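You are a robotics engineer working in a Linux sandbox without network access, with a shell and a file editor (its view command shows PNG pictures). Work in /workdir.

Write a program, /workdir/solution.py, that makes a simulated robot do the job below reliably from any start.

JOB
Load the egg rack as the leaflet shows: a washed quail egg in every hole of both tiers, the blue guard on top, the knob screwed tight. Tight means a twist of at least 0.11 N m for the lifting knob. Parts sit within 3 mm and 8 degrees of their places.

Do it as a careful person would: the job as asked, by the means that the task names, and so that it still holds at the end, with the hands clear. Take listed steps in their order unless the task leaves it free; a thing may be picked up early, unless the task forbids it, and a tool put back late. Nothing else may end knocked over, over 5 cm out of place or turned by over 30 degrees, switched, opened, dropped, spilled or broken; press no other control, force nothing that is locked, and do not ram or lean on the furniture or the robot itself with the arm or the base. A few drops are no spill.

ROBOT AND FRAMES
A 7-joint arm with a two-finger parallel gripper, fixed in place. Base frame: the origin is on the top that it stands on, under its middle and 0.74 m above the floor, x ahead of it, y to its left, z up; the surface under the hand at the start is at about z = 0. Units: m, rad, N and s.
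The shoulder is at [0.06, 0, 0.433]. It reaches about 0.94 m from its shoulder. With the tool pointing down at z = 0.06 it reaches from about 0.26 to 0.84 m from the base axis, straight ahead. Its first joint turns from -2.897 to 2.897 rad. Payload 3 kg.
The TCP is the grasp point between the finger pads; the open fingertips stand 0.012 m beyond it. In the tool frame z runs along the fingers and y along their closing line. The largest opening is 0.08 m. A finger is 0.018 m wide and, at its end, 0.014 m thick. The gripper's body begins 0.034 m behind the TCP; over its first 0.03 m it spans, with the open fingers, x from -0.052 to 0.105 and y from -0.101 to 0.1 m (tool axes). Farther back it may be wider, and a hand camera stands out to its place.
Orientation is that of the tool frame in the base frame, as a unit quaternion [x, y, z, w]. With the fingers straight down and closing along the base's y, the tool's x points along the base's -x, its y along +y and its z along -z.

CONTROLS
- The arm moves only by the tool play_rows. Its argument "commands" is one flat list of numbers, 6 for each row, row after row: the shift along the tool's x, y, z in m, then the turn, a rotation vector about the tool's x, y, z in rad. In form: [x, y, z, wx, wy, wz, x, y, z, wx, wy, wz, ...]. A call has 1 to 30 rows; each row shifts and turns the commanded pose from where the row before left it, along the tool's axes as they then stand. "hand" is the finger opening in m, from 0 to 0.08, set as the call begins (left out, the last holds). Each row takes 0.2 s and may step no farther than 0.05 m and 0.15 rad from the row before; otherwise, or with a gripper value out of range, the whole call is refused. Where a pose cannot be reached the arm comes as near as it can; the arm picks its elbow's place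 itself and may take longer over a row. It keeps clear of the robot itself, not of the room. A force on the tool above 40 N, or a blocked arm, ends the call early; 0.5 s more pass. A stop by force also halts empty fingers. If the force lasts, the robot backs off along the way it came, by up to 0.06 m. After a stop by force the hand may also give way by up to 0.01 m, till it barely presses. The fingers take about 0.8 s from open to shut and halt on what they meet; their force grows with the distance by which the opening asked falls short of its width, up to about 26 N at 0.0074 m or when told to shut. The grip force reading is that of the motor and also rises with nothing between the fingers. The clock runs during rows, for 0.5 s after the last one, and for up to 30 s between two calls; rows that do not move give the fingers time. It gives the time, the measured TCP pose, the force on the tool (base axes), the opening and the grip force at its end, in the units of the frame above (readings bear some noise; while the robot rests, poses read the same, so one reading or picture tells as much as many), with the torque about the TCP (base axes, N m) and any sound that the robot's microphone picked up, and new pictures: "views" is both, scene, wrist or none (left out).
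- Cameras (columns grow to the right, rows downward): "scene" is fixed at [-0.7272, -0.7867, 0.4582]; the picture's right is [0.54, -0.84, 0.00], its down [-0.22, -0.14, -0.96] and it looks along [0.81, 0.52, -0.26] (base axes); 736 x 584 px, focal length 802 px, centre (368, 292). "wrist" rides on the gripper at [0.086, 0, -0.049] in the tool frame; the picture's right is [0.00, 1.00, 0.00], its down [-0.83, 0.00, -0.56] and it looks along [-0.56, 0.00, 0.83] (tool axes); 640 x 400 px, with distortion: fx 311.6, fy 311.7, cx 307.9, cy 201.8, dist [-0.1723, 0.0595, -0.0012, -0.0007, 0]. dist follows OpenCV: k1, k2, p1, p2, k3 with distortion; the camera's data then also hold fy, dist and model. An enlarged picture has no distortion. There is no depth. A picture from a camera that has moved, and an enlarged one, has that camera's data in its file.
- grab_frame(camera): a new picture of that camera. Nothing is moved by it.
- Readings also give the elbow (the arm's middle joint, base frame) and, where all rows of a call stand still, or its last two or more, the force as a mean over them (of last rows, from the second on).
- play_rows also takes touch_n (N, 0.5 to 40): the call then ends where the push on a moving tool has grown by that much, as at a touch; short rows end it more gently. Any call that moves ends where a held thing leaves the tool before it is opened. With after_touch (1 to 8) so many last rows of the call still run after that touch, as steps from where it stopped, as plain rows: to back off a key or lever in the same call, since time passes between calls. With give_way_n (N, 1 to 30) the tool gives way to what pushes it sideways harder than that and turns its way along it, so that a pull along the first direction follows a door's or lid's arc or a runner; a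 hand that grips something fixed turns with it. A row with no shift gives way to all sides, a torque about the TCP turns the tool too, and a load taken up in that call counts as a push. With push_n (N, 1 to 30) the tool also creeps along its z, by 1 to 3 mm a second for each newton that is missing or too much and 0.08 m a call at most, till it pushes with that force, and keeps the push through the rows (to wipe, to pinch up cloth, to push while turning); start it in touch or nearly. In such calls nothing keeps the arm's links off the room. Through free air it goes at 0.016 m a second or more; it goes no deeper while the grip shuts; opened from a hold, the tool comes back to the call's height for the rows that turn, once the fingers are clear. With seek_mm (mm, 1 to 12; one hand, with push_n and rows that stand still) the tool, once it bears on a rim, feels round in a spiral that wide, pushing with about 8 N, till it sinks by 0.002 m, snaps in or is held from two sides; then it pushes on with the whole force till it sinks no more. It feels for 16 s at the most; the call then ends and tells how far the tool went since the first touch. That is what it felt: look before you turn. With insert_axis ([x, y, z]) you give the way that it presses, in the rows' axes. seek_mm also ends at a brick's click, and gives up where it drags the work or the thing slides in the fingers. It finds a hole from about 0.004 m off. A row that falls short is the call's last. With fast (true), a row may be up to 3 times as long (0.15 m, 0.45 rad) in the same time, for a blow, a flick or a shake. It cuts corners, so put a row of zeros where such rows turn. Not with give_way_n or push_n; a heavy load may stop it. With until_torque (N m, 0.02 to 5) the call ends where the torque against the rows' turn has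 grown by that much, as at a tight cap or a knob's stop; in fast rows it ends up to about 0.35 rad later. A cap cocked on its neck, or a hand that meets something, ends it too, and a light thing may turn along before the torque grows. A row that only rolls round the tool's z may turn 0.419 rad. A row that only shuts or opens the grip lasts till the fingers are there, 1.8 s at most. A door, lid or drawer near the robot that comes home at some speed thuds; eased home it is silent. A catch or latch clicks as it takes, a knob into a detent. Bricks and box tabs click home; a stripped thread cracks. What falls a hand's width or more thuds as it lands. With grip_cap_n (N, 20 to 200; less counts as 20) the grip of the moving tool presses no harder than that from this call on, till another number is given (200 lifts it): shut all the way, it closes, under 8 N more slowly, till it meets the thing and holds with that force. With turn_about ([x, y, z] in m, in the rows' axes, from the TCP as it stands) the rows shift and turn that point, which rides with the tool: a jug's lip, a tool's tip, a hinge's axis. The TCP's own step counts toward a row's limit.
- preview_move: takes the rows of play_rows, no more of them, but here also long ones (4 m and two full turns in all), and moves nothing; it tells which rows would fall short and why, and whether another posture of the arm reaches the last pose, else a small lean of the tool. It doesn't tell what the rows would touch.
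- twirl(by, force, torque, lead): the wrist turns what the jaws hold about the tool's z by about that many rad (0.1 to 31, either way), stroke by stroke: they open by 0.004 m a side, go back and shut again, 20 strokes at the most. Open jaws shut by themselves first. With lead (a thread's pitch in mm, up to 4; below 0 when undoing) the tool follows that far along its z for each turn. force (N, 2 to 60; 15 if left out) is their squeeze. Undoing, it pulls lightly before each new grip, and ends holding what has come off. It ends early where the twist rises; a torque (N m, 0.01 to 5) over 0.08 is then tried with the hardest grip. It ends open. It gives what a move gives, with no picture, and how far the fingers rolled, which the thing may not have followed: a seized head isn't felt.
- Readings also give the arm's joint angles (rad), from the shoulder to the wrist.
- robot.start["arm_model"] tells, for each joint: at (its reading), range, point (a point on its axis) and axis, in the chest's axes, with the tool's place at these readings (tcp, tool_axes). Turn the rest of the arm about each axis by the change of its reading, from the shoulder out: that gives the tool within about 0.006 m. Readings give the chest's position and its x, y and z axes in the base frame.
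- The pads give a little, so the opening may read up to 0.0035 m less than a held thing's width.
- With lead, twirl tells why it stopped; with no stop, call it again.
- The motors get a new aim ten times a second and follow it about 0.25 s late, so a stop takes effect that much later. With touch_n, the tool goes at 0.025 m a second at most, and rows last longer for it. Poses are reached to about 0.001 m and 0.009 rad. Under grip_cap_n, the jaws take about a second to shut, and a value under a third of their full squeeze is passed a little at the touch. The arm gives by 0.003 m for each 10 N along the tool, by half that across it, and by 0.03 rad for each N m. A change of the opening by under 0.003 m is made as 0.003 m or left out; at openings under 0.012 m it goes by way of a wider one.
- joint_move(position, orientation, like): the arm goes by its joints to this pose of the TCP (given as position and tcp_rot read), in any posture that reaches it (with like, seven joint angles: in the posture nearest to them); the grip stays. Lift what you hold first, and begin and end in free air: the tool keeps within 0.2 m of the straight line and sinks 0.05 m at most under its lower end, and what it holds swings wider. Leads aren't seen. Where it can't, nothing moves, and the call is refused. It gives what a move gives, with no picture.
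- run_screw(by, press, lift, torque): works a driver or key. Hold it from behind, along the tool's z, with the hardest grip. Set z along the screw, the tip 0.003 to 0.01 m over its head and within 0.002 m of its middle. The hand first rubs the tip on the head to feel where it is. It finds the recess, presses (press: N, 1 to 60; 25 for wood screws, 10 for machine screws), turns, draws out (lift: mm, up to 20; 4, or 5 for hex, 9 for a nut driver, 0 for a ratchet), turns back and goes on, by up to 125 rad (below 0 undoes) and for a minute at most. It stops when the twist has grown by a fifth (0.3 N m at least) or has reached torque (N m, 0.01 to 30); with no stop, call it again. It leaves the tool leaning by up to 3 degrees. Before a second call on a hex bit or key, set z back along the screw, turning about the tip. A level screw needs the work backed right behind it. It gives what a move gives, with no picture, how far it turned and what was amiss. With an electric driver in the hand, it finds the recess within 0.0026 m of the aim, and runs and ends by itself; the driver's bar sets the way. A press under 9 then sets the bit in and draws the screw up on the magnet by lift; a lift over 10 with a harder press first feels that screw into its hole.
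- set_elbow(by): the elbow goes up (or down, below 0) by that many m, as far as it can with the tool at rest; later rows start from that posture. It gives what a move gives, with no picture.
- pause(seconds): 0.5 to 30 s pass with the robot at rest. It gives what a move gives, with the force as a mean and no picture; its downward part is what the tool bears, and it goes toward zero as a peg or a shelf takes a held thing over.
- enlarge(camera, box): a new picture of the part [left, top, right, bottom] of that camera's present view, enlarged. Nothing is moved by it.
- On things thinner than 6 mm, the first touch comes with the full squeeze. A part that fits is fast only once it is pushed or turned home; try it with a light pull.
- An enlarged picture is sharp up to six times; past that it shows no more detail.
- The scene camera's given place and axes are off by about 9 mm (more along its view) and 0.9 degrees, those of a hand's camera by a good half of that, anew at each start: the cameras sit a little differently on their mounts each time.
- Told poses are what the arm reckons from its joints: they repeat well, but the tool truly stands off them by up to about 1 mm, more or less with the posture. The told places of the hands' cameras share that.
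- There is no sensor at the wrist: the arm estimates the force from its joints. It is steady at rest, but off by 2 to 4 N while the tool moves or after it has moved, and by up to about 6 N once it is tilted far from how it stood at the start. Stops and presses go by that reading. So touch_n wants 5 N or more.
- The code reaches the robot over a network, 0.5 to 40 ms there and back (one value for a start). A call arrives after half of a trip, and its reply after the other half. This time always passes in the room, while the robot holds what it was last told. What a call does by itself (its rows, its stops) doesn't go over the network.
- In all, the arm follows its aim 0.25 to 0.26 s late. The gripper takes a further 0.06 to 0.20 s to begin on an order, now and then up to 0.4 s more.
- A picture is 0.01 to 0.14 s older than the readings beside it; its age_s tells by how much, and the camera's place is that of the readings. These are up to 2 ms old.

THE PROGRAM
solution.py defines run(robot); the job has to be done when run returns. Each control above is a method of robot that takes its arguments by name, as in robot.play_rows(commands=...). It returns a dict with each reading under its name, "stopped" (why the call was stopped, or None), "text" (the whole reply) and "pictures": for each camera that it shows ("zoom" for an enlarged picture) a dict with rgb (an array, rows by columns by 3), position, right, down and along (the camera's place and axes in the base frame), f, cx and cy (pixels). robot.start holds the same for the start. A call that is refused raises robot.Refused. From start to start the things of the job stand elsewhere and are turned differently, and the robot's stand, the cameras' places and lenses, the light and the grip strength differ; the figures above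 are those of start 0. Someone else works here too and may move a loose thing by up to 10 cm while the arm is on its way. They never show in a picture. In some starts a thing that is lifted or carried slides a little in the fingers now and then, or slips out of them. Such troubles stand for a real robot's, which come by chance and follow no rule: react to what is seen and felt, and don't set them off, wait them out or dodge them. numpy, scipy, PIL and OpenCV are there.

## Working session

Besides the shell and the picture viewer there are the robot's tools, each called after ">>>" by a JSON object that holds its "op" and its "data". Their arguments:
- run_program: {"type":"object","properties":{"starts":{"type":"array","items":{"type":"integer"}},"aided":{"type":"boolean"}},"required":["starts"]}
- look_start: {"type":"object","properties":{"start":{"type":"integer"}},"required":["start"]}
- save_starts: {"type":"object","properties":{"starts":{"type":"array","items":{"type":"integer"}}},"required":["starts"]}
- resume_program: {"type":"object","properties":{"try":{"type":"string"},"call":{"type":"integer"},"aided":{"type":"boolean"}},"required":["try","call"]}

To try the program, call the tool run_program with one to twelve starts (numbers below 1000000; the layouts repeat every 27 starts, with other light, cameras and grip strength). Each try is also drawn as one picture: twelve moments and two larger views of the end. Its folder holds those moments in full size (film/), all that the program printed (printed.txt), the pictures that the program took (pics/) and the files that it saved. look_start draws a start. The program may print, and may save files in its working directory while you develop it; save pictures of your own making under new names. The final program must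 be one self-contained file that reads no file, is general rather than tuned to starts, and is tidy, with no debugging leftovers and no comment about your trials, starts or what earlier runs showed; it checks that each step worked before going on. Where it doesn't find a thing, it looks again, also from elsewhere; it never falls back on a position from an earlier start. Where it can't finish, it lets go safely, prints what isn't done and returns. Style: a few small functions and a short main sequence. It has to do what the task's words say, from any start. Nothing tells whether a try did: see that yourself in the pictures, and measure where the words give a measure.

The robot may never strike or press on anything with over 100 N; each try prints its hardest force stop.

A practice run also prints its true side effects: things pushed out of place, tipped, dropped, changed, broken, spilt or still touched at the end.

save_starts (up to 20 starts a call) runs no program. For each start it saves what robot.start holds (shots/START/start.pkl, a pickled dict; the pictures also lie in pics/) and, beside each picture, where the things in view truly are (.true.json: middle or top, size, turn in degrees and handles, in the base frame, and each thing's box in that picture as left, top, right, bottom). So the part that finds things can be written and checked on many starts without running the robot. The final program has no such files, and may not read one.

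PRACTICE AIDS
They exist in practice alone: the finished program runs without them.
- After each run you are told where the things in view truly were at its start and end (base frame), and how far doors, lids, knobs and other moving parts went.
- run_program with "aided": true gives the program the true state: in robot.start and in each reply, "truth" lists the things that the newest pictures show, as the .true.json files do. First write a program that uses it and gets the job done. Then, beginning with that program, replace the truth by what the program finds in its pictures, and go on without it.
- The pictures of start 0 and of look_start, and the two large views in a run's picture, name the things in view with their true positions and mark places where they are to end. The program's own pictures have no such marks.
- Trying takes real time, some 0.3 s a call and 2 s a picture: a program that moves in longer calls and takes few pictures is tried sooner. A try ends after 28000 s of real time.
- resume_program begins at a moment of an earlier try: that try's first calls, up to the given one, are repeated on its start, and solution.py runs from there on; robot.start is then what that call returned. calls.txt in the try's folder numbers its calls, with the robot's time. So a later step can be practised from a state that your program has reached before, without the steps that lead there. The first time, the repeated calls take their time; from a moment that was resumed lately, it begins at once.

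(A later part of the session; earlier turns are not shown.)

```bash
cd /workdir && cat src/a_head.py src/b_shapes.py
```

```text
"""Load the egg rack: tier, six eggs, spacer, tier, six eggs, guard, knob.

Lengths are in m, angles in rad, poses are 4x4 matrices. A thing's frame lies in
the middle of its underside, with z up.
"""
from collections import Counter
from contextlib import suppress
from copy import copy
from dataclasses import dataclass
from itertools import chain, islice, product
from typing import Callable

import cv2
import numpy as np
from scipy.optimize import least_squares
from scipy.spatial.distance import cdist
from scipy.spatial.transform import Rotation

DEG = np.pi / 180
SIXTH = 60 * DEG
UP = np.array([0.0, 0.0, 1.0])
YAWS = np.arange(36) * 10 * DEG
inv = np.linalg.inv


class Trouble(Exception):
    """A step did not work."""


class Lost(Trouble):
    """A part is not where it was thought to be."""


# ---------------------------------------------------------------- geometry

def frame(position=(0, 0, 0), turn=(0, 0, 0)):
    pose = np.eye(4)
    pose[:3, :3] = Rotation.from_rotvec(turn).as_matrix()
    pose[:3, 3] = position
    return pose


def upright(xy, z, yaw=0.0):
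    return frame((xy[0], xy[1], z), (0, 0, yaw))


def shifted(pose, shift):
    return frame(shift) @ pose


def nudged(pose, step):
    """The pose shifted by step[:3] and turned about its origin by step[3:], in base axes."""
    return frame(pose[:3, 3] + step[:3], step[3:]) @ frame(-pose[:3, 3]) @ pose


def apply(pose, points):
    return np.asarray(points) @ pose[:3, :3].T + pose[:3, 3]


def unit(vector):
    return vector / (np.linalg.norm(vector) + 1e-12)


def yaw_of(pose):
    return np.arctan2(pose[1, 0], pose[0, 0])


def tilt_of(pose):
    return np.arccos(min(1.0, abs(pose[2, 2])))


def apart(a, b):
    """The distance between two poses, as seen from above."""
    return np.linalg.norm(a[:2, 3] - b[:2, 3])


def polar(radius, angle, z=0.0):
    return np.stack(np.broadcast_arrays(radius * np.cos(angle), radius * np.sin(angle), z), -1)


def wrapped(angle, period=2 * np.pi):
    return (angle + period / 2) % period - period / 2


# ---------------------------------------------------------------- the things
# An outline is an array of short strokes, (n, 2, 3), as seen from the point `eye`.

DISCS = {"tier": (0.066, 0.0105), "guard": (0.058, 0.006)}      # radius of the disc and of its holes
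HOLE_CIRCLE, DISC_TOP = 0.046, 0.003
HEX_CORNER, HEX_TOP, TAPER_TOP, STUD_RADIUS, STUD_TOP = 0.0058, 0.113, 0.119, 0.0029, 0.134
EGG_RADII, EGG_TAPER = np.array([0.0132, 0.0132, 0.0164]), 0.14        # it stands on its pointed end
EGG_MIDDLE = 0.017 * UP
TRAY_SIZE, BOARD_SIZE = np.array([(0.282, 0.308), (0.179, 0.220)])
TRAY_TOP, BOARD_TOP, EGG_ON_BOARD = 0.010, 0.022, 0.013
EGG_IN_TIER = -0.0050                   # an egg's lower end, from its tier's underside
LOWER_SEAT, SPACER_SEAT, UPPER_SEAT, GUARD_SEAT, KNOB_SEAT = 0.024, 0.057, 0.073, 0.106, 0.122


def line(a, b, count=8):
    along = (np.arange(count)[:, None] + [0.5, 0.51]) / count
    return a + along[..., None] * np.subtract(b, a)


def polygon(corners, count=8):
    return np.vstack([line(a, b, count) for a, b in zip(corners, np.roll(corners, -1, 0))])


def circle(radius, z, count, eye=None, side=0, middle=(0, 0, 0)):
    """A level circle; side 1 keeps the half nearest to the eye, -1 the farther half."""
    ring = polar(radius, np.linspace(0, 2 * np.pi, count, False)[:, None] + [0, 0.01], z)
    if eye is not None:
        ring = ring[side * np.sum(ring[:, 0, :2] * (eye - middle - ring[:, 0])[:, :2], 1) >= 0]
    return ring + middle


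def flanks(radius, low, high, eye):
    """The two sides of an upright cylinder, where the eye is far enough off its axis."""
    off = radius / np.hypot(*eye[:2])
    if off > 0.4:
        return np.zeros((0, 2, 3))
    angles = np.arctan2(eye[1], eye[0]) + np.arccos(off) * np.array([-1, 1])
    return np.vstack([line(polar(radius, a, low), polar(radius, a, high), 10) for a in angles])


def disc_outline(name, height):
    radius, hole = DISCS[name]

    def outline(eye):
        corners = np.arange(6) * SIXTH
        return np.vstack([circle(radius, DISC_TOP, 96, eye, -1), polygon(polar(0.0061, corners, height), 4)]
                         + [circle(hole, DISC_TOP, 24, eye, 1, m) for m in polar(HOLE_CIRCLE, corners)])
    return outline


def lathed(rings):
    """Points on the rings (radius, z) of a turned part."""
    radii, heights = np.transpose(rings)[..., None]
    return polar(radii, YAWS, heights).reshape(-1, 3)


def silhouette(pieces, eye):
    """The outline of a part that is made of convex pieces, each given by points on it."""
    across = np.linalg.svd(eye[None])[2][1:]

    def flat(points):
        return ((points - eye) @ across.T / ((eye - points) @ eye)[:, None]).astype(np.float32)

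    hulls = [piece[cv2.convexHull(flat(piece), returnPoints=False).ravel()] for piece in pieces]
    strokes = []
    for hull in hulls:
        loop = np.vstack([hull, hull[:1]])
        run = np.r_[0, np.cumsum(np.linalg.norm(np.diff(flat(loop), axis=0), axis=1))]
        marks = (np.arange(56)[:, None] + [0, 0.1]) * run[-1] / 56
        ends = np.stack([np.interp(marks, run, values) for values in loop.T], -1)
        others = [flat(other) for other in hulls if other is not hull]
        strokes.append(ends[[all(cv2.pointPolygonTest(other, point, False) < 0 for other in others)
                             for point in flat(ends[:, 0]).tolist()]])
    return np.vstack(strokes)


SPACER_PIECES = [lathed([(0.011, 0), (0.0115, 0.0005), (0.0115, 0.0155), (0.011, 0.016)])]
KNOB_PIECES = [lathed([(0.0103, 0), (0.011, 0.0007), (0.011, 0.015)]),
               lathed([(0.014, 0.014), (0.017, 0.017), (0.017, 0.027), (0.014, 0.030)])]


def turned_outline(pieces, radius, z):
    """A silhouette, and the near half of a circle on the part's top where the eye sees that."""
    return lambda eye: np.vstack([silhouette(pieces, eye), circle(radius, z, 24 * int(eye[2] > z + 0.02), eye, 1)])


def on_shell(directions):
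    """The points of an egg's shell that go with these points of a unit ball, from the egg's middle."""
    return directions * EGG_RADII * (1 + EGG_TAPER * directions[..., 2:] * [1, 1, 0])


def egg_outline(eye):
    ray = (eye - EGG_MIDDLE) / EGG_RADII
    distance = np.linalg.norm(ray)
    across = np.linalg.svd(ray[None])[2][1:]
    return on_shell(circle(np.sqrt(1 - distance ** -2), 0, 64)[..., :2] @ across + ray / distance ** 2) + EGG_MIDDLE


def post_outline(eye, low):
    """The stud, and the hexagonal post down to the height `low`."""
    strokes = [circle(0.002, STUD_TOP, 12), flanks(STUD_RADIUS, 0.123, 0.132, eye)]
    for corner in np.arange(6) * SIXTH if low < HEX_TOP else ():
        facing = polar(1, corner + SIXTH * np.array([-0.5, 0.5])) @ eye > HEX_CORNER
        shoulder = polar(HEX_CORNER, corner, HEX_TOP)
        if facing.any():
            strokes += [line(polar(HEX_CORNER, corner, low), shoulder, 12),
                        line(shoulder, polar(STUD_RADIUS, corner, TAPER_TOP), 4)]
        if facing[1]:
            strokes.append(line(shoulder, polar(HEX_CORNER, corner + SIXTH, HEX_TOP), 5))
    return np.vstack(strokes)


def rack_shape(parts):
    """The rack with these parts on it, whose poses are given in its own frame."""
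    discs = [part for part in parts if part.shape in (TIER, GUARD)]
    level = discs[-1].pose[2, 3] + DISC_TOP if discs else 0.0
    eggs = [part.pose for part in parts if part.shape is EGG and part.pose[2, 3] > level - 0.013]
    bare = max([0.05] + [part.pose[2, 3] + part.shape.height + 0.002 for part in parts if part.shape is not EGG])

    def outline(eye):
        if discs:
            radius, hole = DISCS[discs[-1].shape.name]
            strokes = [circle(radius, level, 96, eye, -1)]
            strokes += [circle(hole, level, 24, eye, 1, m) for m in polar(HOLE_CIRCLE, np.arange(6) * SIXTH)
                        if eye is not None and not any(np.linalg.norm(egg[:2, 3] - m[:2]) < 0.01 for egg in eggs)]
        else:
            strokes = [circle(0.0695, 0.011, 72, eye, -1), circle(0.0118, 0.0235, 16, eye, -1)]
        if eye is not None:
            strokes += [apply(egg, egg_outline(apply(inv(egg), eye))[::3]) for egg in eggs]
            strokes += [post_outline(eye, bare)] if bare < STUD_TOP else []
        return np.vstack(strokes)

    bulk = [column(0.0075, 0.02, 0.112), column(0.005, 0.117, 0.132)] + [part.bulk() for part in parts]
    return Shape("rack", outline, np.vstack(bulk), rest=0.0, period=SIXTH, width=0.011, tips=0.042)


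def tray_shape(name, size, top, rim):
    """A flat tray or board with a rim along its +x side."""
    x, y = size / 2
    strokes = np.vstack([line((-x, side, top), (x - 0.008, side, top), 30) for side in (-y, y)]
                        + [line((edge, -y, z), (edge, y, z), 30) for edge, z in ((-x, top), (x, rim))])
    bulk = balls(line((x - 0.003, -y, rim - 0.004), (x - 0.003, y, rim - 0.004), 60)[:, 0], 0.0045)
    return Shape(name, lambda eye: strokes, bulk, rest=0.0, period=2 * np.pi)


def on_leaflet(across, up):
    """A point of the leaflet, which leans back along +x."""
    return np.stack(np.broadcast_arrays(up * 0.5, across, up * 0.866), -1)


def leaflet_outline(eye):
    strokes = [line(on_leaflet(-0.21, s), on_leaflet(0.21, s), 40) for s in (0.001, 0.091, 0.297)]
    if eye is not None:
        strokes += [line(on_leaflet(y, 0), on_leaflet(y, 0.297), 20) for y in (-0.21, 0.21)]
    return np.vstack(strokes)


def pads_outline(eye):
    """The tip, the outer side and the back of each dark pad of the wide open hand, in the tool frame."""
    pad = np.vstack([line((0.0091, 0.041, 0.0096), (0.0091, 0.048, 0.0096), 8),
                     line((0.0091, 0.0492, -0.0045), (0.0091, 0.0492, 0.0085), 12),
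                     line((0.0071, 0.048, -0.0056), (-0.0069, 0.048, -0.0056), 10)])
    return np.vstack([pad, pad * [1, -1, 1]])


def column(radius, low, high, xy=(0, 0)):
    """Balls (x, y, z, radius) that fill an upright cylinder."""
    heights = np.linspace(low, high, int((high - low) / radius) + 2)
    return np.array([(*xy, z, radius) for z in heights])


def balls(points, radius):
    points = np.reshape(points, (-1, 3))
    return np.c_[points, np.full(len(points), radius)]


def disc_bulk(radius, height):
    return np.vstack([column(0.011, 0.008, height - 0.008),
                      balls(polar(radius - 0.002, np.arange(24) * 15 * DEG, 0.0015), 0.002),
                      balls(polar(radius * np.array([[0.4], [0.7]]), np.arange(12) * 30 * DEG, -0.001), 0.0)])


@dataclass(eq=False)
class Shape:
    name: str
    outline: Callable
    bulk: np.ndarray            # balls that the hand has to keep clear of
    rest: float = TRAY_TOP      # the height of its underside where it is kept
    period: float = 0.0         # it looks the same after this turn; 0 if it is round
    height: float = 0.0
    width: float = 0.022        # where it is gripped
    tips: float = 0.0           # how far above its underside the fingertips end
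    blot: tuple = ()            # if found by colour: weights of log R, G, B; radius; height
    least: float = 0.15         # the score at which a search has found it
    pieces: tuple = ()          # if it may topple: its convex pieces,
    tilts: tuple = ()           # and the tilts (degrees) in which it comes to rest

    @property
    def opening(self):
        return self.width + (0.006 if self is EGG else 0.012)

    @property
    def radius(self):
        return np.max(np.linalg.norm(self.bulk[:, :2], axis=1) + self.bulk[:, 3])

    def underside(self, pose):
        return min((apply(pose, piece)[:, 2].min() for piece in self.pieces), default=pose[2, 3])

    def resting(self, spot, turn):
        """Its pose when it is turned like this and rests with its middle over the spot."""
        pose = shifted(turn, -apply(turn, self.height / 2 * UP))
        return shifted(pose, spot - self.underside(pose) * UP)


TIER = Shape("tier", disc_outline("tier", 0.033), disc_bulk(0.066, 0.033),
             period=SIXTH, height=0.033, tips=0.018, least=0.25)
GUARD = Shape("guard", disc_outline("guard", 0.016), disc_bulk(0.058, 0.016),
              period=SIXTH, height=0.016, tips=0.005, least=0.25)
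SPACER = Shape("spacer", turned_outline(SPACER_PIECES, 0.0062, 0.0147), column(0.012, 0.007, 0.009),
               height=0.016, width=0.023, tips=0.003, blot=((1, -1, 0), 0.011, 0.010), least=0.25,
               pieces=SPACER_PIECES, tilts=(0, 90))
KNOB = Shape("knob", turned_outline(KNOB_PIECES, 0.014, 0.030), column(0.018, 0.015, 0.018),
             height=0.030, width=0.034, tips=0.014, blot=((-0.5, -0.5, 0), 0.017, 0.021), least=0.48,
             pieces=KNOB_PIECES, tilts=(0, 70.5, 90, 180))
EGG = Shape("egg", egg_outline, np.array([(0, 0, 0.0195, 0.0137), (0, 0, 0.011, 0.011)]), rest=EGG_ON_BOARD,
            height=0.034, width=0.027, tips=0.0108, blot=((1, -1, 0), 0.0135, 0.019), least=0.1)
TRAY = tray_shape("tray", TRAY_SIZE, TRAY_TOP, 0.030)
BOARD = tray_shape("egg board", BOARD_SIZE, BOARD_TOP, 0.032)
LEAFLET = Shape("leaflet", leaflet_outline,
                balls(on_leaflet(*np.meshgrid(np.linspace(-0.21, 0.21, 15), np.linspace(0, 0.3, 11))), 0.025),
                rest=0.0, period=2 * np.pi)
PADS = Shape("pads", pads_outline, None, period=np.pi)
WALL = Shape("wall", None, balls((20.15, 0, 0.3), 20.0))        # behind the leaflet, as one huge ball


@dataclass(eq=False)
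class Thing:
    shape: Shape
    pose: np.ndarray
    skin: tuple = ()            # an egg's speckles

    def middle(self):
        return apply(self.pose, self.shape.height / 2 * UP)

    def bulk(self):
        return np.c_[apply(self.pose, self.shape.bulk[:, :3]), self.shape.bulk[:, 3]]


def finger_boxes(opening):
    """Boxes (lower corner, upper corner) round the two fingers, in the tool frame."""
    near = opening / 2
    boxes = [((-0.009, near, -0.009), (0.009, near + 0.014, 0.012)),
             ((-0.010, near + 0.006, -0.016), (0.010, near + 0.020, -0.009)),
             ((-0.011, near + 0.010, -0.036), (0.011, near + 0.027, -0.016))]
    return np.sort([np.multiply(box, (1, side, 1)) for box in boxes for side in (1, -1)], axis=1)
```

```bash
cd /workdir && cat src/c_vision.py
```

```text
# ---------------------------------------------------------------- seeing

class View:
    """A picture of the hand's camera, with the fingers masked out."""

    def __init__(self, picture, tool, opening, mount):
        self.rgb = picture["rgb"].astype(np.float32)
        self.focal = np.array([picture["f"], picture.get("fy", picture["f"])])
        self.centre = np.array([picture["cx"], picture["cy"]]) - 0.5
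        self.lens = picture.get("dist", np.zeros(5))
        self.tool, self.camera = tool, tool @ mount
        self.free = np.zeros(self.rgb.shape[:2], np.uint8)
        self.free[3:-3, 3:-3] = 1
        for low, high in finger_boxes(opening) + [[-0.001], [0.001]]:
            self.hide(apply(tool, np.stack(np.meshgrid(*zip(low, high)), -1).reshape(-1, 3)))

    def pixels(self, points, camera=None):
        local = apply(inv(self.camera if camera is None else camera), points)
        x, y = np.moveaxis(np.clip(local[..., :2] / np.maximum(local[..., 2:], 1e-3), -3, 3), -1, 0)
        k1, k2, p1, p2, k3 = self.lens
        r = x * x + y * y
        gain = 1 + r * (k1 + r * (k2 + r * k3))
        return self.centre + self.focal * np.stack([x * gain + 2 * p1 * x * y + p2 * (r + 2 * x * x),
                                                    y * gain + p1 * (r + 2 * y * y) + 2 * p2 * x * y], -1)

    def scale(self, point):
        """Pixels for each metre at this point."""
        return self.focal[0] / np.linalg.norm(point - self.camera[:3, 3])

    def hide(self, points):
        cv2.fillConvexPoly(self.free, cv2.convexHull(np.clip(self.pixels(points), -9e3, 9e3).astype(np.int32)), 0)

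    def sample(self, image, pixels):
        return cv2.remap(image, pixels.astype(np.float32), None, cv2.INTER_LINEAR)

    def smoothed(self, sigma):
        return cv2.GaussianBlur(self.rgb, (0, 0), max(0.6, sigma))

    def from_above(self, grid, z):
        """The picture laid on a level grid of points at the height z, and where it is valid."""
        pixels = self.pixels(np.dstack([grid, np.full(grid.shape[:2], z)]))
        cell = np.linalg.norm(grid[0, 1] - grid[0, 0]) * self.scale(np.r_[grid.mean((0, 1)), z])
        valid = cv2.erode(self.sample(self.free, pixels), np.ones((5, 5)))
        return self.sample(self.smoothed(0.4 * cell), pixels), valid.astype(np.float32)

    def strokes(self, shape, pose):
        """The visible part of a shape's outline: its points, their pixels and their normals."""
        strokes = shape.outline(apply(inv(pose), self.camera[:3, 3]))
        ends = self.pixels(apply(pose, strokes))
        along = ends[:, 1] - ends[:, 0]
        normals = along[:, ::-1] * [-1, 1] / (np.linalg.norm(along, axis=1)[:, None] + 1e-12)
        seen = self.sample(self.free, ends[:, :1])[:, 0] > 0
        return strokes[seen, 0], ends[seen, 0], normals[seen]

    def edges(self, shape, pose, window):
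        """For each visible point of the outline, the clearest edge within `window` of it."""
        points, pixels, normals = self.strokes(shape, pose)
        if not len(points):
            return points, pixels, normals, np.zeros(0), 1.0
        reach = max(2.0, window * self.scale(apply(pose, points.mean(0))))
        steps = np.linspace(-reach, reach, 25)
        across = self.sample(self.smoothed(reach / 10), pixels[:, None] + normals[:, None] * steps[:, None])
        slope = np.linalg.norm(across[:, 2:] - across[:, :-2], axis=2)
        inner = slope[:, 1:-1]
        peaks = inner * (inner >= slope[:, :-2]) * (inner >= slope[:, 2:])
        best = np.argmax(peaks * np.exp(-0.7 * (steps[2:-2] / reach) ** 2), 1)
        before, peak, after = (slope[np.arange(len(best)), best + k] for k in range(3))
        offset = steps[best + 2] + np.clip((before - after) / (before - 2 * peak + after - 1e-6), -1, 1) * reach / 24
        weight = peaks.max(1) / (peaks.max(1) + 1.5)
        return points, pixels + normals * offset[:, None], normals, weight, reach


# The ways in which a thing may differ from a guess: rows of shifts and turns.
LEVEL = np.diag([0.02, 0.02, 0, 0, 0, 0.3])[[0, 1, 5]]
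ANY_WAY = np.diag([0.02, 0.02, 0.02, 0.05, 0.05, 0.3])
FINE = (0.002, 0.0015, 0.001, 0.0007, 0.0005)
FAIR_MATCH = 0.45


def matches(shape, poses, view, blur=0.0003):
    """For each pose, how well the outline runs along the edges in the view: about 0.2 by chance, 1 at best."""
    image = view.smoothed(blur * view.scale(poses[0][:3, 3]))
    slopes = cv2.Sobel(image, -1, 1, 0), cv2.Sobel(image, -1, 0, 1)
    faint = 4 * np.median(np.sum(slopes[0] ** 2 + slopes[1] ** 2, 2)) + 1e-6
    scores = np.zeros(len(poses))
    for k, pose in enumerate(poses):
        _, pixels, normals = view.strokes(shape, pose)
        if len(pixels):
            x, y = (view.sample(slope, pixels[:, None])[:, 0] for slope in slopes)
            across = np.sum((x * normals[:, :1] + y * normals[:, 1:]) ** 2, 1)
            scores[k] = np.sum(across / (np.sum(x * x + y * y, 1) + faint)) / (len(pixels) + 10)
    return scores


def scan(shape, poses, views, blur):
    """Of the poses, the one that matches the views best."""
    return poses[np.argmax(sum(matches(shape, poses, view, blur) for view in views))]


def fit(shape, pose, views, ways=LEVEL, windows=FINE):
    """Lay the outline on the edges in the views. Gives the pose, and its match in the worst of them."""
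    ways = ways * [1, 1, 1, 1, 1, shape.period > 0 or tilt_of(pose) > 1]
    guess, step = pose, np.zeros(len(ways))
    for window in windows:
        edges = [(view, *view.edges(shape, pose, window)) for view in views]

        def misses(step):
            moved = nudged(guess, step @ ways)
            return np.concatenate([np.sum((view.pixels(apply(moved, points)) - pixels) * normals, 1) * weight / reach
                                   for view, points, pixels, normals, weight, reach in edges] + [0.1 * step])

        step = least_squares(misses, step, loss="cauchy", f_scale=0.2, max_nfev=8).x
        pose = nudged(guess, step @ ways)
    return pose, min(matches(shape, [pose], view)[0] for view in views)


def best_of(fits):
    return max(fits, key=lambda result: result[1])


def speckles(view, pose, turns=np.eye(3)[None]):
    """For each turn of an egg about its middle: how dark the points of its shell look, and how well each is seen."""
    heights = np.linspace(-1, 1, 1500)
    directions = polar(np.sqrt(1 - heights ** 2), np.arange(1500) * 2.4, heights)
    middle, turns = apply(pose, EGG_MIDDLE), (turns @ pose[:3, :3]).transpose(0, 2, 1)
    fine, coarse = (view.smoothed(blur * view.scale(middle))[..., 0] + 8 for blur in (0.0004, 0.0025))
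    pixels = view.pixels(on_shell(directions) @ turns + middle)
    facing = directions @ turns @ unit(view.camera[:3, 3] - middle)
    return (np.clip(view.sample(np.log(fine / coarse), pixels), -0.4, 0.1),
            np.clip((facing - 0.6) * 4, 0, 1) * view.sample(view.free, pixels))


def follow_speckles(skin, view, pose):
    """An egg's pose, turned about its middle till its speckles agree with those seen before; None if they don't."""
    for step, count in ((4, 7), (2, 3), (1, 3), (0.5, 3), (0.5, 3)):
        ticks = np.arange(-count, count + 1) * step * DEG
        turns = np.array(list(product(ticks, ticks, ticks[count - 1:count + 2] / 2)))
        seen, weight = speckles(view, pose, Rotation.from_rotvec(turns).as_matrix())
        weight = weight * skin[1] + 1e-9
        a, b = (x - np.sum(x * weight, 1, keepdims=True) / weight.sum(1, keepdims=True) for x in (seen, skin[0]))
        scores = np.sum(a * b * weight, 1) / np.sqrt(np.sum(a * a * weight, 1) * np.sum(b * b * weight, 1) + 1e-9)
        scores *= np.minimum(1, weight.sum(1) / 100)
        middle = apply(pose, EGG_MIDDLE)
        pose = frame(middle, turns[scores.argmax()]) @ frame(-middle) @ pose
        pose = fit(EGG, pose, [view], windows=FINE[1 if step > 2 else 2:])[0]
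    log('  speckles', scores.max(), pose) #DBG
    return pose if scores.max() > 0.5 else None


def round_about(pose, span, axes=np.eye(3)[:2]):
    """The pose shifted all over a small square."""
    ticks = np.linspace(-span, span, 13)
    return [shifted(pose, a * axes[0] + b * axes[1]) for a in ticks for b in ticks]


def any_way_up(shape, spot, view):
    """Of the poses in which a part may have come to rest near a spot, the one that fits best; and its match."""
    fits = []
    for tilt in shape.tilts:
        turns = [frame(turn=yaw * UP) @ frame(turn=(0, tilt * DEG, 0)) for yaw in YAWS[::2 if tilt % 180 else 36]]
        poses = [pose for turn in turns for pose in round_about(shape.resting(spot, turn), 0.011)]
        fits.append(fit(shape, scan(shape, poses, [view], 0.0007), [view], windows=(0.003, 0.003) + FINE))
    log('  ways up', *[f[1] for f in fits]) #DBG
    return best_of(fits)


def propped_up(shape, pose, view):
    """The pose of a disc that may lie with one side on something; and its match."""
    leans = [frame(shape.radius * tilt * UP, polar(tilt, yaw)) for yaw in YAWS[::3] for tilt in (0.07, 0.15, 0.23)]
    poses = [near for lean in leans for near in round_about(pose @ lean, 0.012)[::2]]
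    return fit(shape, scan(shape, poses, [view], 0.001), [view], ANY_WAY, (0.004, 0.004, 0.003) + FINE)


def outline_scores(shape, view, grid, yaws):
    """How well the shape's level edges match the picture, for each yaw and point of the grid."""
    cell = np.linalg.norm(grid[0, 1] - grid[0, 0])
    outline = shape.outline(None)
    half = int(np.linalg.norm(outline[..., :2], axis=2).max() / cell) + 3
    levels = outline[:, 0, 2].round(4)
    scores = np.zeros((len(yaws), *grid.shape[:2]), np.float32)
    for level in np.unique(levels):
        image, valid = view.from_above(grid, shape.rest + level)
        slope = cv2.Sobel(image, -1, 1, 0) + 1j * cv2.Sobel(image, -1, 0, 1)
        field = np.sum(slope ** 2, 2) / (np.sum(abs(slope) ** 2, 2) + 1500) * valid
        field = cv2.GaussianBlur(np.dstack([field.real, field.imag]).astype(np.float32), (0, 0), 0.7)
        field = cv2.copyMakeBorder(field, half, half, half, half, cv2.BORDER_CONSTANT)
        for score, yaw in zip(scores, yaws):
            ends = outline[levels == level, :, :2] @ [1, 1j] * np.exp(1j * yaw) / cell + half * (1 + 1j)
            normal = -np.exp(2j * np.angle(ends[:, 1] - ends[:, 0]))
            pattern = np.zeros((2 * half + 1, 2 * half + 1, 2), np.float32)
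            np.add.at(pattern, (np.rint(ends[:, 0].imag).astype(int), np.rint(ends[:, 0].real).astype(int)),
                      np.c_[normal.real, normal.imag])
            score += cv2.matchTemplate(field, pattern, cv2.TM_CCORR) / len(outline)
    return scores


def blot_scores(shape, view, grid):
    """How much the colour at each point of the grid stands out from that on nearly all sides of it."""
    weights, radius, height = shape.blot
    radius /= np.linalg.norm(grid[0, 1] - grid[0, 0])
    image, valid = view.from_above(grid, shape.rest + height)
    tint = (np.log(image + 12) @ weights).astype(np.float32)
    middle = cv2.GaussianBlur(tint, (0, 0), 0.45 * radius)
    around = np.where(valid, cv2.GaussianBlur(tint, (0, 0), 0.2 * radius), 9)
    sides = [np.roll(around, np.rint(shift[:2]).astype(int), (0, 1))
             for shift in polar(1.75 * radius, np.arange(12) * 30 * DEG)]
    return ((middle - np.sort(sides, 0)[-2]) * valid)[None]


def search(shape, views, middle, span, cell, count=1, yaws=None, taken=()):
    """The best places for a shape within `span` of `middle`, apart from the discs (xy, radius) taken."""
    size = 2.2 * shape.blot[1] if shape.blot else np.linalg.norm(shape.outline(None)[..., :2], axis=2).max()
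    ticks = np.arange(-span - size, span + size, cell)
    grid = np.dstack(np.meshgrid(ticks, ticks)) + middle[:2]
    if yaws is None:
        yaws = np.arange(0, shape.period or 1e-6, 5 * DEG)
    scores = np.max([blot_scores(shape, view, grid) if shape.blot else outline_scores(shape, view, grid, yaws)
                     for view in views], 0)
    best, found = scores.max(0) * (abs(grid - middle[:2]).max(2) <= span), []
    for _ in range(count):
        for xy, radius in taken:
            best[np.linalg.norm(grid - xy, axis=2) < radius] = 0
        at = np.unravel_index(best.argmax(), best.shape)
        if best[at] < shape.least:
            break
        found.append(upright(grid[at], shape.rest, yaws[scores[(slice(None), *at)].argmax()]))
        log('  search', shape.name, float(best[at]), found[-1]) #DBG
        taken = [(grid[at], 0.025 if shape.blot else 0.1)]
    return found


def sight_pads(view, error):
    """The points of the pads' outline and their pixels, in a view whose camera is off by about this error."""
    view = copy(view)
    view.free, view.camera = np.ones_like(view.free), view.camera @ error
    guess = scan(PADS, round_about(view.tool, 0.003, view.camera[:3, :2].T), [view], 0.0005)
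    pose, match = fit(PADS, guess, [view], ANY_WAY * [1, 1, 1, 0.1, 0.1, 0.03], FINE[1:])
    points = view.strokes(PADS, pose)[0][:None if match > 0.7 else 0]
    return apply(view.tool, points), view.pixels(apply(pose, points))


def mount_error_from(disc, views, wide_views):
    """The offset of the camera on its mount that makes the views of one disc agree, and shows the pads aright."""
    sightings, pads = [], []
    for view in views:
        for pose in search(disc.shape, [view], disc.pose[:3, 3], 0.03, 0.001):
            pose, match = fit(disc.shape, pose, [view], ANY_WAY, (0.004, 0.004, 0.003) + FINE)
            points = view.strokes(disc.shape, pose)[0]
            log('  calib view', match) #DBG
            if match > FAIR_MATCH:
                turn = wrapped(yaw_of(disc.pose) - yaw_of(pose), SIXTH) + yaw_of(pose) - yaw_of(disc.pose)
                sightings.append((view, apply(frame(turn=-turn * UP), points), view.pixels(apply(pose, points))))
    if len(sightings) < 4:
        raise Trouble("too few good views to check the camera by")

    def misses(x):
        pose = nudged(disc.pose, np.r_[x[6:8], 0, 0, 0, x[8]])
        seen = [(view, apply(pose, points), pixels, 1) for view, points, pixels in sightings] + pads
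        return np.concatenate([(view.pixels(points, view.camera @ frame(x[:3], x[3:6])) - pixels).ravel()
                               * weight / view.scale(points[0]) for view, points, pixels, weight in seen]) * 1000

    first = least_squares(misses, np.zeros(9), x_scale=0.001)
    if np.sqrt(np.mean(first.fun ** 2)) > 0.7:
        raise Trouble("the views of the " + disc.shape.name + " do not agree")
    for view in wide_views:
        points, pixels = sight_pads(view, frame(first.x[:3], first.x[3:6]))
        pads += [(view, points, pixels, 4)] if len(points) else []
    x = least_squares(misses, first.x, x_scale=0.001).x
    log('calib rms', np.sqrt(np.mean(first.fun ** 2)), len(sightings), len(pads), np.sqrt(np.mean(misses(x) ** 2)), x[:3] * 1000, x[3:6] / DEG, 'change', (x - first.x)[:3] * 1000, (x - first.x)[3:6] / DEG) #DBG
    return frame(x[:3], x[3:6])
```

```bash
cd /workdir && cat src/d_arm.py
```

```text
# ---------------------------------------------------------------- the arm

SHOULDER = np.array([0.06, 0.0])
STAND = np.array([(-0.21, -0.135), (0.147, 0.205)])          # corners of the plate that carries the arm
PAD = np.array([0.0, 0.0, 0.003])                            # the middle of the pads, in the tool frame
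HAND_BOXES = np.array([((-0.021, -0.103, -0.060), (0.021, 0.103, -0.034)),      # body
                       ((-0.030, -0.103, -0.107), (0.030, 0.103, -0.060)),
                       ((-0.053, -0.018, -0.085), (-0.020, 0.018, -0.046)),     # box on its back
                       ((0.078, -0.014, -0.084), (0.113, 0.014, -0.049)),       # camera
                       ((0.020, -0.006, -0.100), (0.050, 0.006, -0.080)),       # its bracket
                       ((0.050, -0.006, -0.092), (0.080, 0.006, -0.068)),
                       ((-0.045, -0.045, -0.107), (0.045, 0.045, -0.098)),      # flange
                       ((-0.060, -0.103, -0.150), (0.050, 0.103, -0.107)),
                       ((-0.048, -0.048, -0.260), (0.048, 0.048, -0.150))])
STAND_BULK = np.vstack([balls(polygon(np.array([(-0.2, -0.125, 0.085), (0.137, -0.125, 0.085),
                                                (0.137, 0.195, 0.085), (-0.2, 0.195, 0.085)]), 24)[:, 0], 0.02),
                        column(0.04, 0.12, 0.9, (-0.16, 0.167))])
TRUNK_BULK = np.vstack([column(0.072, 0.13, 0.3, SHOULDER), column(0.095, 0.36, 0.44, SHOULDER)])
POSTURES = [(0, 0), (1, 0), (-1, 0), (0.4, 1.9), (-0.4, -1.9)]      # first guesses for the 3rd and 5th joint
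TRAVEL_HEIGHT, SAFE_HEIGHT = 0.195, 0.33
CHANCE = np.random.default_rng(0)


def attitude(yaw, lean):
    """The tool's turn. Its camera looks toward `yaw`, and the hand's top leans that way by `lean`."""
    return frame(turn=yaw * UP) @ frame(turn=(0, lean + np.pi, 0))


def box_gaps(tools, boxes, bulk):
    """For each tool pose, the least gap between the hand's boxes and the balls."""
    local = np.einsum("nbi,nij->nbj", bulk[:, :3] - tools[:, None, :3, 3], tools[:, :3, :3]).astype(np.float32)
    gaps = [np.linalg.norm(local - np.clip(local, low, high), axis=2) for low, high in boxes.astype(np.float32)]
    return np.min(np.min(gaps, 0) - bulk[:, 3], 1, initial=1.0)


def ball_gaps(centres, radii, bulk):
    """For each set of balls, (n, m, 3), the least gap to the other balls."""
    gaps = cdist(centres.reshape(-1, 3), bulk[:, :3]) - bulk[:, 3]
    return np.min(gaps.min(1, initial=1.0).reshape(len(centres), -1) - radii, 1)


def joint_rates(tools, pivots, axes):
    """How each joint shifts and turns the tool."""
    return np.dstack([np.cross(axes, tools[:, None, :3, 3] - pivots), 0.3 * axes])


class Arm:
    """The robot's moves, and the model of its joints."""

    def __init__(self, robot):
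        self.robot = robot
        self.note(robot.start)
        model, chest = robot.start["arm_model"], np.array(robot.start["chest position"])
        self.home, self.home_pose = np.array(model["at"]), self.pose
        self.low, self.high = np.array(model["range"]).T
        self.pivots = model["point"] + chest
        self.axes = model["axis"] / np.linalg.norm(model["axis"], axis=1)[:, None]

    def note(self, reply):
        self.pose = frame(reply["position"], Rotation.from_quat(reply["tcp_rot"]).as_rotvec())
        self.joints, self.opening = np.array(reply["joint angles"]), reply["grip_width"]
        self.force = np.array(reply["wrist_force"]) #DBG
        return reply

    def forward(self, joints):
        """For rows of joint angles: the tool's poses, and each joint's pivot and axis."""
        links, pivots, axes = np.tile(np.eye(4), (len(joints), 1, 1)), [], []
        for angles, pivot, axis in zip((joints - self.home).T[..., None, None], self.pivots, self.axes):
            pivots.append(links[:, :3, :3] @ pivot + links[:, :3, 3])
            axes.append(links[:, :3, :3] @ axis)
            cross = np.cross(np.eye(3), axis)
            links[:, :3, :3] = links[:, :3, :3] @ (np.eye(3) + np.sin(angles) * cross
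                                                   + (1 - np.cos(angles)) * (cross @ cross))
            links[:, :3, 3] = pivots[-1] - links[:, :3, :3] @ pivot
        return links @ self.home_pose, np.stack(pivots, 1), np.stack(axes, 1)

    def inverse(self, goals, joints, rounds, ease=1.0):
        """Joint angles for the goals, from the given ones on and away from their stops; and which arrive."""
        for left in range(rounds, 0, -1):
            tools, pivots, axes = self.forward(joints)
            turn = Rotation.from_matrix(goals[:, :3, :3] @ tools[:, :3, :3].transpose(0, 2, 1))
            error = np.c_[goals[:, :3, 3] - tools[:, :3, 3], 0.3 * turn.as_rotvec()][..., None]
            rates = joint_rates(tools, pivots, axes)
            push = (0.6 * (np.exp((self.low - joints) / 0.12) - np.exp((joints - self.high) / 0.12))
                    - joints * [0, 0, 0.08, 0, 0, 0, 0])[..., None] * ease * (left > 4)
            back = rates.transpose(0, 2, 1)
            step = (push + rates @ np.linalg.solve(back @ rates + 1e-4 * np.eye(6), error - back @ push))[..., 0]
            joints = np.clip(joints + step / np.maximum(1, abs(step).max(1) / 0.4)[:, None], self.low, self.high)
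        return joints, np.linalg.norm(error[..., 0], axis=1) < 0.0005

    def links(self, joints):
        """Balls along the wrist and the forearm: their centres for each posture, and their radii."""
        _, pivots, axes = self.forward(joints)
        elbow, wrist, side = pivots[:, 3], pivots[:, 5], axes[:, 5]
        up = -axes[:, 4]
        centres = [pivots[:, 6] - 0.1 * axes[:, 6], wrist, wrist + 0.075 * side, wrist + 0.1 * up + 0.07 * side,
                   wrist + 0.2 * up + 0.03 * side, wrist + 0.32 * up, elbow]
        return np.stack(centres, 1), np.array([0.06, 0.06, 0.055, 0.045, 0.06, 0.07, 0.1])

    def shoulder_gaps(self, joints):
        """How much nearer the wrist and the hand may come to the shoulder's housing."""
        tools, pivots, axes = self.forward(joints)
        housing = pivots[:, 1, None] + axes[:, 1, None] * [[-0.065], [0], [0.065]]
        centres, radii = self.links(joints)
        wrist = np.linalg.norm(centres[:, :3, None] - housing[:, None], axis=3).min(2) - radii[:3] - 0.1
        local = np.einsum("nbi,nij->nbj", housing - tools[:, None, :3, 3], tools[:, :3, :3])[:, :, None]
        hand = np.linalg.norm(local - np.clip(local, HAND_BOXES[:, 0], HAND_BOXES[:, 1]), axis=3) - 0.075
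        return np.minimum(wrist.min(1), hand.min((1, 2)))

    def rows(self, goals, step=0.03):
        rows, pose = [], self.pose
        for goal in goals:
            change = inv(pose) @ goal
            turn = Rotation.from_matrix(change[:3, :3]).as_rotvec()
            count = int(max(np.linalg.norm(change[:3, 3]) / step, np.linalg.norm(turn) / 0.12)) + 1
            rows += [np.r_[Rotation.from_rotvec(-turn * k / count).apply(change[:3, 3]), turn] / count
                     for k in range(count)]
            pose = goal
        return np.array(rows)

    def reaches(self, goals):
        commands = self.rows(goals, 0.03)[:30].ravel().tolist()
        return "would fall short" not in self.robot.preview_move(commands=commands)["text"]

    def move(self, *goals, step=0.03, **options):
        """Go through the goals on straight lines. Tells why the move was stopped, if it was."""
        rows = self.rows(goals, step)
        for first in range(0, len(rows), 30):
            reply = self.note(self.robot.play_rows(commands=rows[first:first + 30].ravel().tolist(), **options))
            if reply["stopped"]:
                return reply["stopped"]

    def grip(self, opening, **options):
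        self.note(self.robot.play_rows(commands=[0.0] * 6, hand=opening, **options))

    def rest(self):
        self.note(self.robot.pause(seconds=0.5))

    def rise(self):
        return self.move(shifted(self.pose, max(0.0, SAFE_HEIGHT - self.pose[2, 3]) * UP), step=0.015)

    def swing(self, joints, halvings=3):
        """Go to a posture on a straight line of the joints. Tells why the move was stopped, if it was."""
        if abs(joints - self.joints)[:6].max() < 1.3 or not halvings:
            goal = self.forward(joints[None])[0][0]
            try:
                return self.note(self.robot.joint_move(
                    position=goal[:3, 3].tolist(), orientation=Rotation.from_matrix(goal[:3, :3]).as_quat().tolist(),
                    like=joints.tolist()))["stopped"]
            except self.robot.Refused:
                if not halvings:
                    return self.move(goal)
        return self.swing((self.joints + joints) / 2, halvings - 1) or self.swing(joints, halvings - 1)


class Planner:
    """Rates ways of the tool by how clear they keep of the things, the room and the joints' stops."""

    def __init__(self, arm, things, opening, load, whim):
        self.arm, self.load, self.whim = arm, load, whim
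        self.boxes = np.vstack([HAND_BOXES, finger_boxes(opening)])
        self.small = np.vstack([np.zeros((0, 4))] + [t.bulk() for t in things if t.shape not in (LEAFLET, WALL)])
        self.room = np.vstack([STAND_BULK] + [t.bulk() for t in things if t.shape in (LEAFLET, WALL)])

    def hand_risk(self, tools):
        """1 is a touch."""
        corners = np.vstack([np.stack(np.meshgrid(*box.T), -1).reshape(-1, 3) for box in HAND_BOXES])
        lowest = (tools[:, 2, :3] @ corners.T).min(1) + tools[:, 2, 3]
        middle = tools[:, :3, 3].mean(0)
        span = np.linalg.norm(tools[:, :3, 3] - middle, axis=1).max()
        small, room = (bulk[np.linalg.norm(bulk[:, :3] - middle, axis=1) - bulk[:, 3] < span + reach]
                       for bulk, reach in ((self.small, 0.19), (np.vstack([self.room, TRUNK_BULK]), 0.3)))
        return np.max([np.exp(-(box_gaps(tools, self.boxes, small) - 0.0005) / 0.003),
                       np.exp(-(box_gaps(tools, self.boxes, room) - 0.003) / 0.012),
                       np.exp(-(lowest - 0.018) / 0.003)], 0)

    def arm_risk(self, joints):
        centres, radii = self.arm.links(joints)
        gaps = [ball_gaps(centres, radii, np.vstack([self.room, self.small[::3]])) - 0.005,
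                ball_gaps(centres[:, :3], radii[:3], TRUNK_BULK), self.arm.shoulder_gaps(joints),
                np.min(centres[..., 2] - radii, 1) - 0.03]
        stops = np.minimum(joints - self.arm.low, self.arm.high - joints).min(1)
        return np.maximum(np.exp(-np.min(gaps, 0) / 0.015), np.exp(-(stops - 0.03) / 0.08))

    def working_risk(self, joints):
        """As arm_risk, and the arm has to be able to move the tool every way."""
        agility = np.linalg.svd(joint_rates(*self.arm.forward(joints)), compute_uv=False)[:, -1]
        return np.maximum(self.arm_risk(joints), np.exp(-(agility - 0.02) / 0.025))

    def rate(self, ways):
        """The cost of each way, (n, k, 4, 4), infinite if it can't be gone; and the posture to begin it in."""
        ways = np.array(ways)
        costs, postures = np.full(len(ways), np.inf), np.zeros((len(ways), 7))
        risks = self.hand_risk(ways.reshape(-1, 4, 4)).reshape(len(ways), -1).max(1)
        clear = np.repeat(np.flatnonzero(risks < 1), len(POSTURES))
        if not len(clear):
            return costs, postures
        first = ways[clear, 0]
        azimuth = np.arctan2(*(first[:, :2, 3] - SHOULDER).T[::-1])
        elbow, wrist = np.resize(POSTURES, (len(clear), 2)).T
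        roll = wrapped(azimuth - np.arctan2(-first[:, 0, 1], first[:, 1, 1]) - 0.8 * wrist + 0.8) - 0.8
        joints = np.stack(np.broadcast_arrays(azimuth - elbow, 0.4, elbow, 2.3, wrist, 0.7 - 0.3 * abs(wrist), roll), 1)
        begin, arrived = self.arm.inverse(first, np.clip(joints, self.arm.low, self.arm.high), 30)
        joints, risk = begin, self.working_risk(begin)
        for goals in ways[clear].transpose(1, 0, 2, 3)[1:]:
            joints, there = self.arm.inverse(goals, joints, 8, 0.3)
            arrived, risk = arrived & there, np.maximum(risk, self.working_risk(joints))
        total = (2 * risks[clear] + risk + 0.06 * abs(begin[:, [2, 4]]).sum(1)
                 + 0.05 * abs(begin - self.arm.joints).max(1) + self.whim * CHANCE.random(len(ways))[clear])
        for k in np.flatnonzero(arrived & (risk < 1)):
            if total[k] < costs[clear[k]]:
                costs[clear[k]], postures[clear[k]] = total[k], begin[k]
        return costs, postures

    def clear(self, first, last):
        """Whether the risk on a straight line of the joints is small, or no more than at its start."""
        joints = np.linspace(first, last, 4 + int(abs(last - first).max() * 14))
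        tools = self.arm.forward(joints)[0]
        gaps = box_gaps(tools, self.boxes, self.small)
        if self.load is not None:
            centres = np.einsum("nij,bj->nbi", tools[:, :3, :3], self.load[:, :3]) + tools[:, None, :3, 3]
            gaps = np.min([gaps, centres[..., 2].min(1) - 0.03,
                           ball_gaps(centres, self.load[:, 3], np.vstack([self.small, self.room, TRUNK_BULK]))], 0)
        risks = np.array([self.hand_risk(tools), self.arm_risk(joints), np.exp(-(gaps - 0.012) / 0.02)])
        return np.all(risks <= np.maximum(0.7, 1.05 * risks[:, :1]))

    def way_up(self, joints):
        """From this posture to the height for travel, if the way is clear."""
        tool = self.arm.forward(joints[None])[0]
        rise = TRAVEL_HEIGHT - tool[0, 2, 3]
        (above,), (arrived,) = self.arm.inverse(shifted(tool, rise * UP), joints[None], 10, 0.3)
        return [joints, above] if rise > 0.015 and arrived and self.clear(joints, above) else [joints]

    def route(self, goal):
        """Postures that lead to the goal: ways branch out from both ends toward high postures till two meet."""
        trees = [[self.way_up(end)] for end in (self.arm.joints, goal)]
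        for turn in range(400):
            way = trees[turn % 2][-1]
            if turn:
                target = self.arm.joints + CHANCE.random(7) * (goal - self.arm.joints)
                target = target * [1, 0, 0.3, 0, 1, 0, 1] + [0, 0, 0, 2.3, 0, 0.8, 0] + CHANCE.normal(0, 0.25, 7)
                way = min(trees[turn % 2], key=lambda known: np.linalg.norm(known[-1] - target))
                way = way + [way[-1] + (target - way[-1]) * CHANCE.uniform(0.15, 1)]
                if not self.clear(*way[-2:]):
                    continue
                trees[turn % 2].append(way)
            other = min(trees[1 - turn % 2], key=lambda known: np.linalg.norm(known[-1] - way[-1]))
            if all(self.clear(end, (way[-1] + other[-1]) / 2) for end in (way[-1], other[-1])):
                log('  route', turn, len(way + other)) if turn > 20 else 0 #DBG
                return (other + way[::-1] if turn % 2 else way + other[::-1])[1:]
        return []
```

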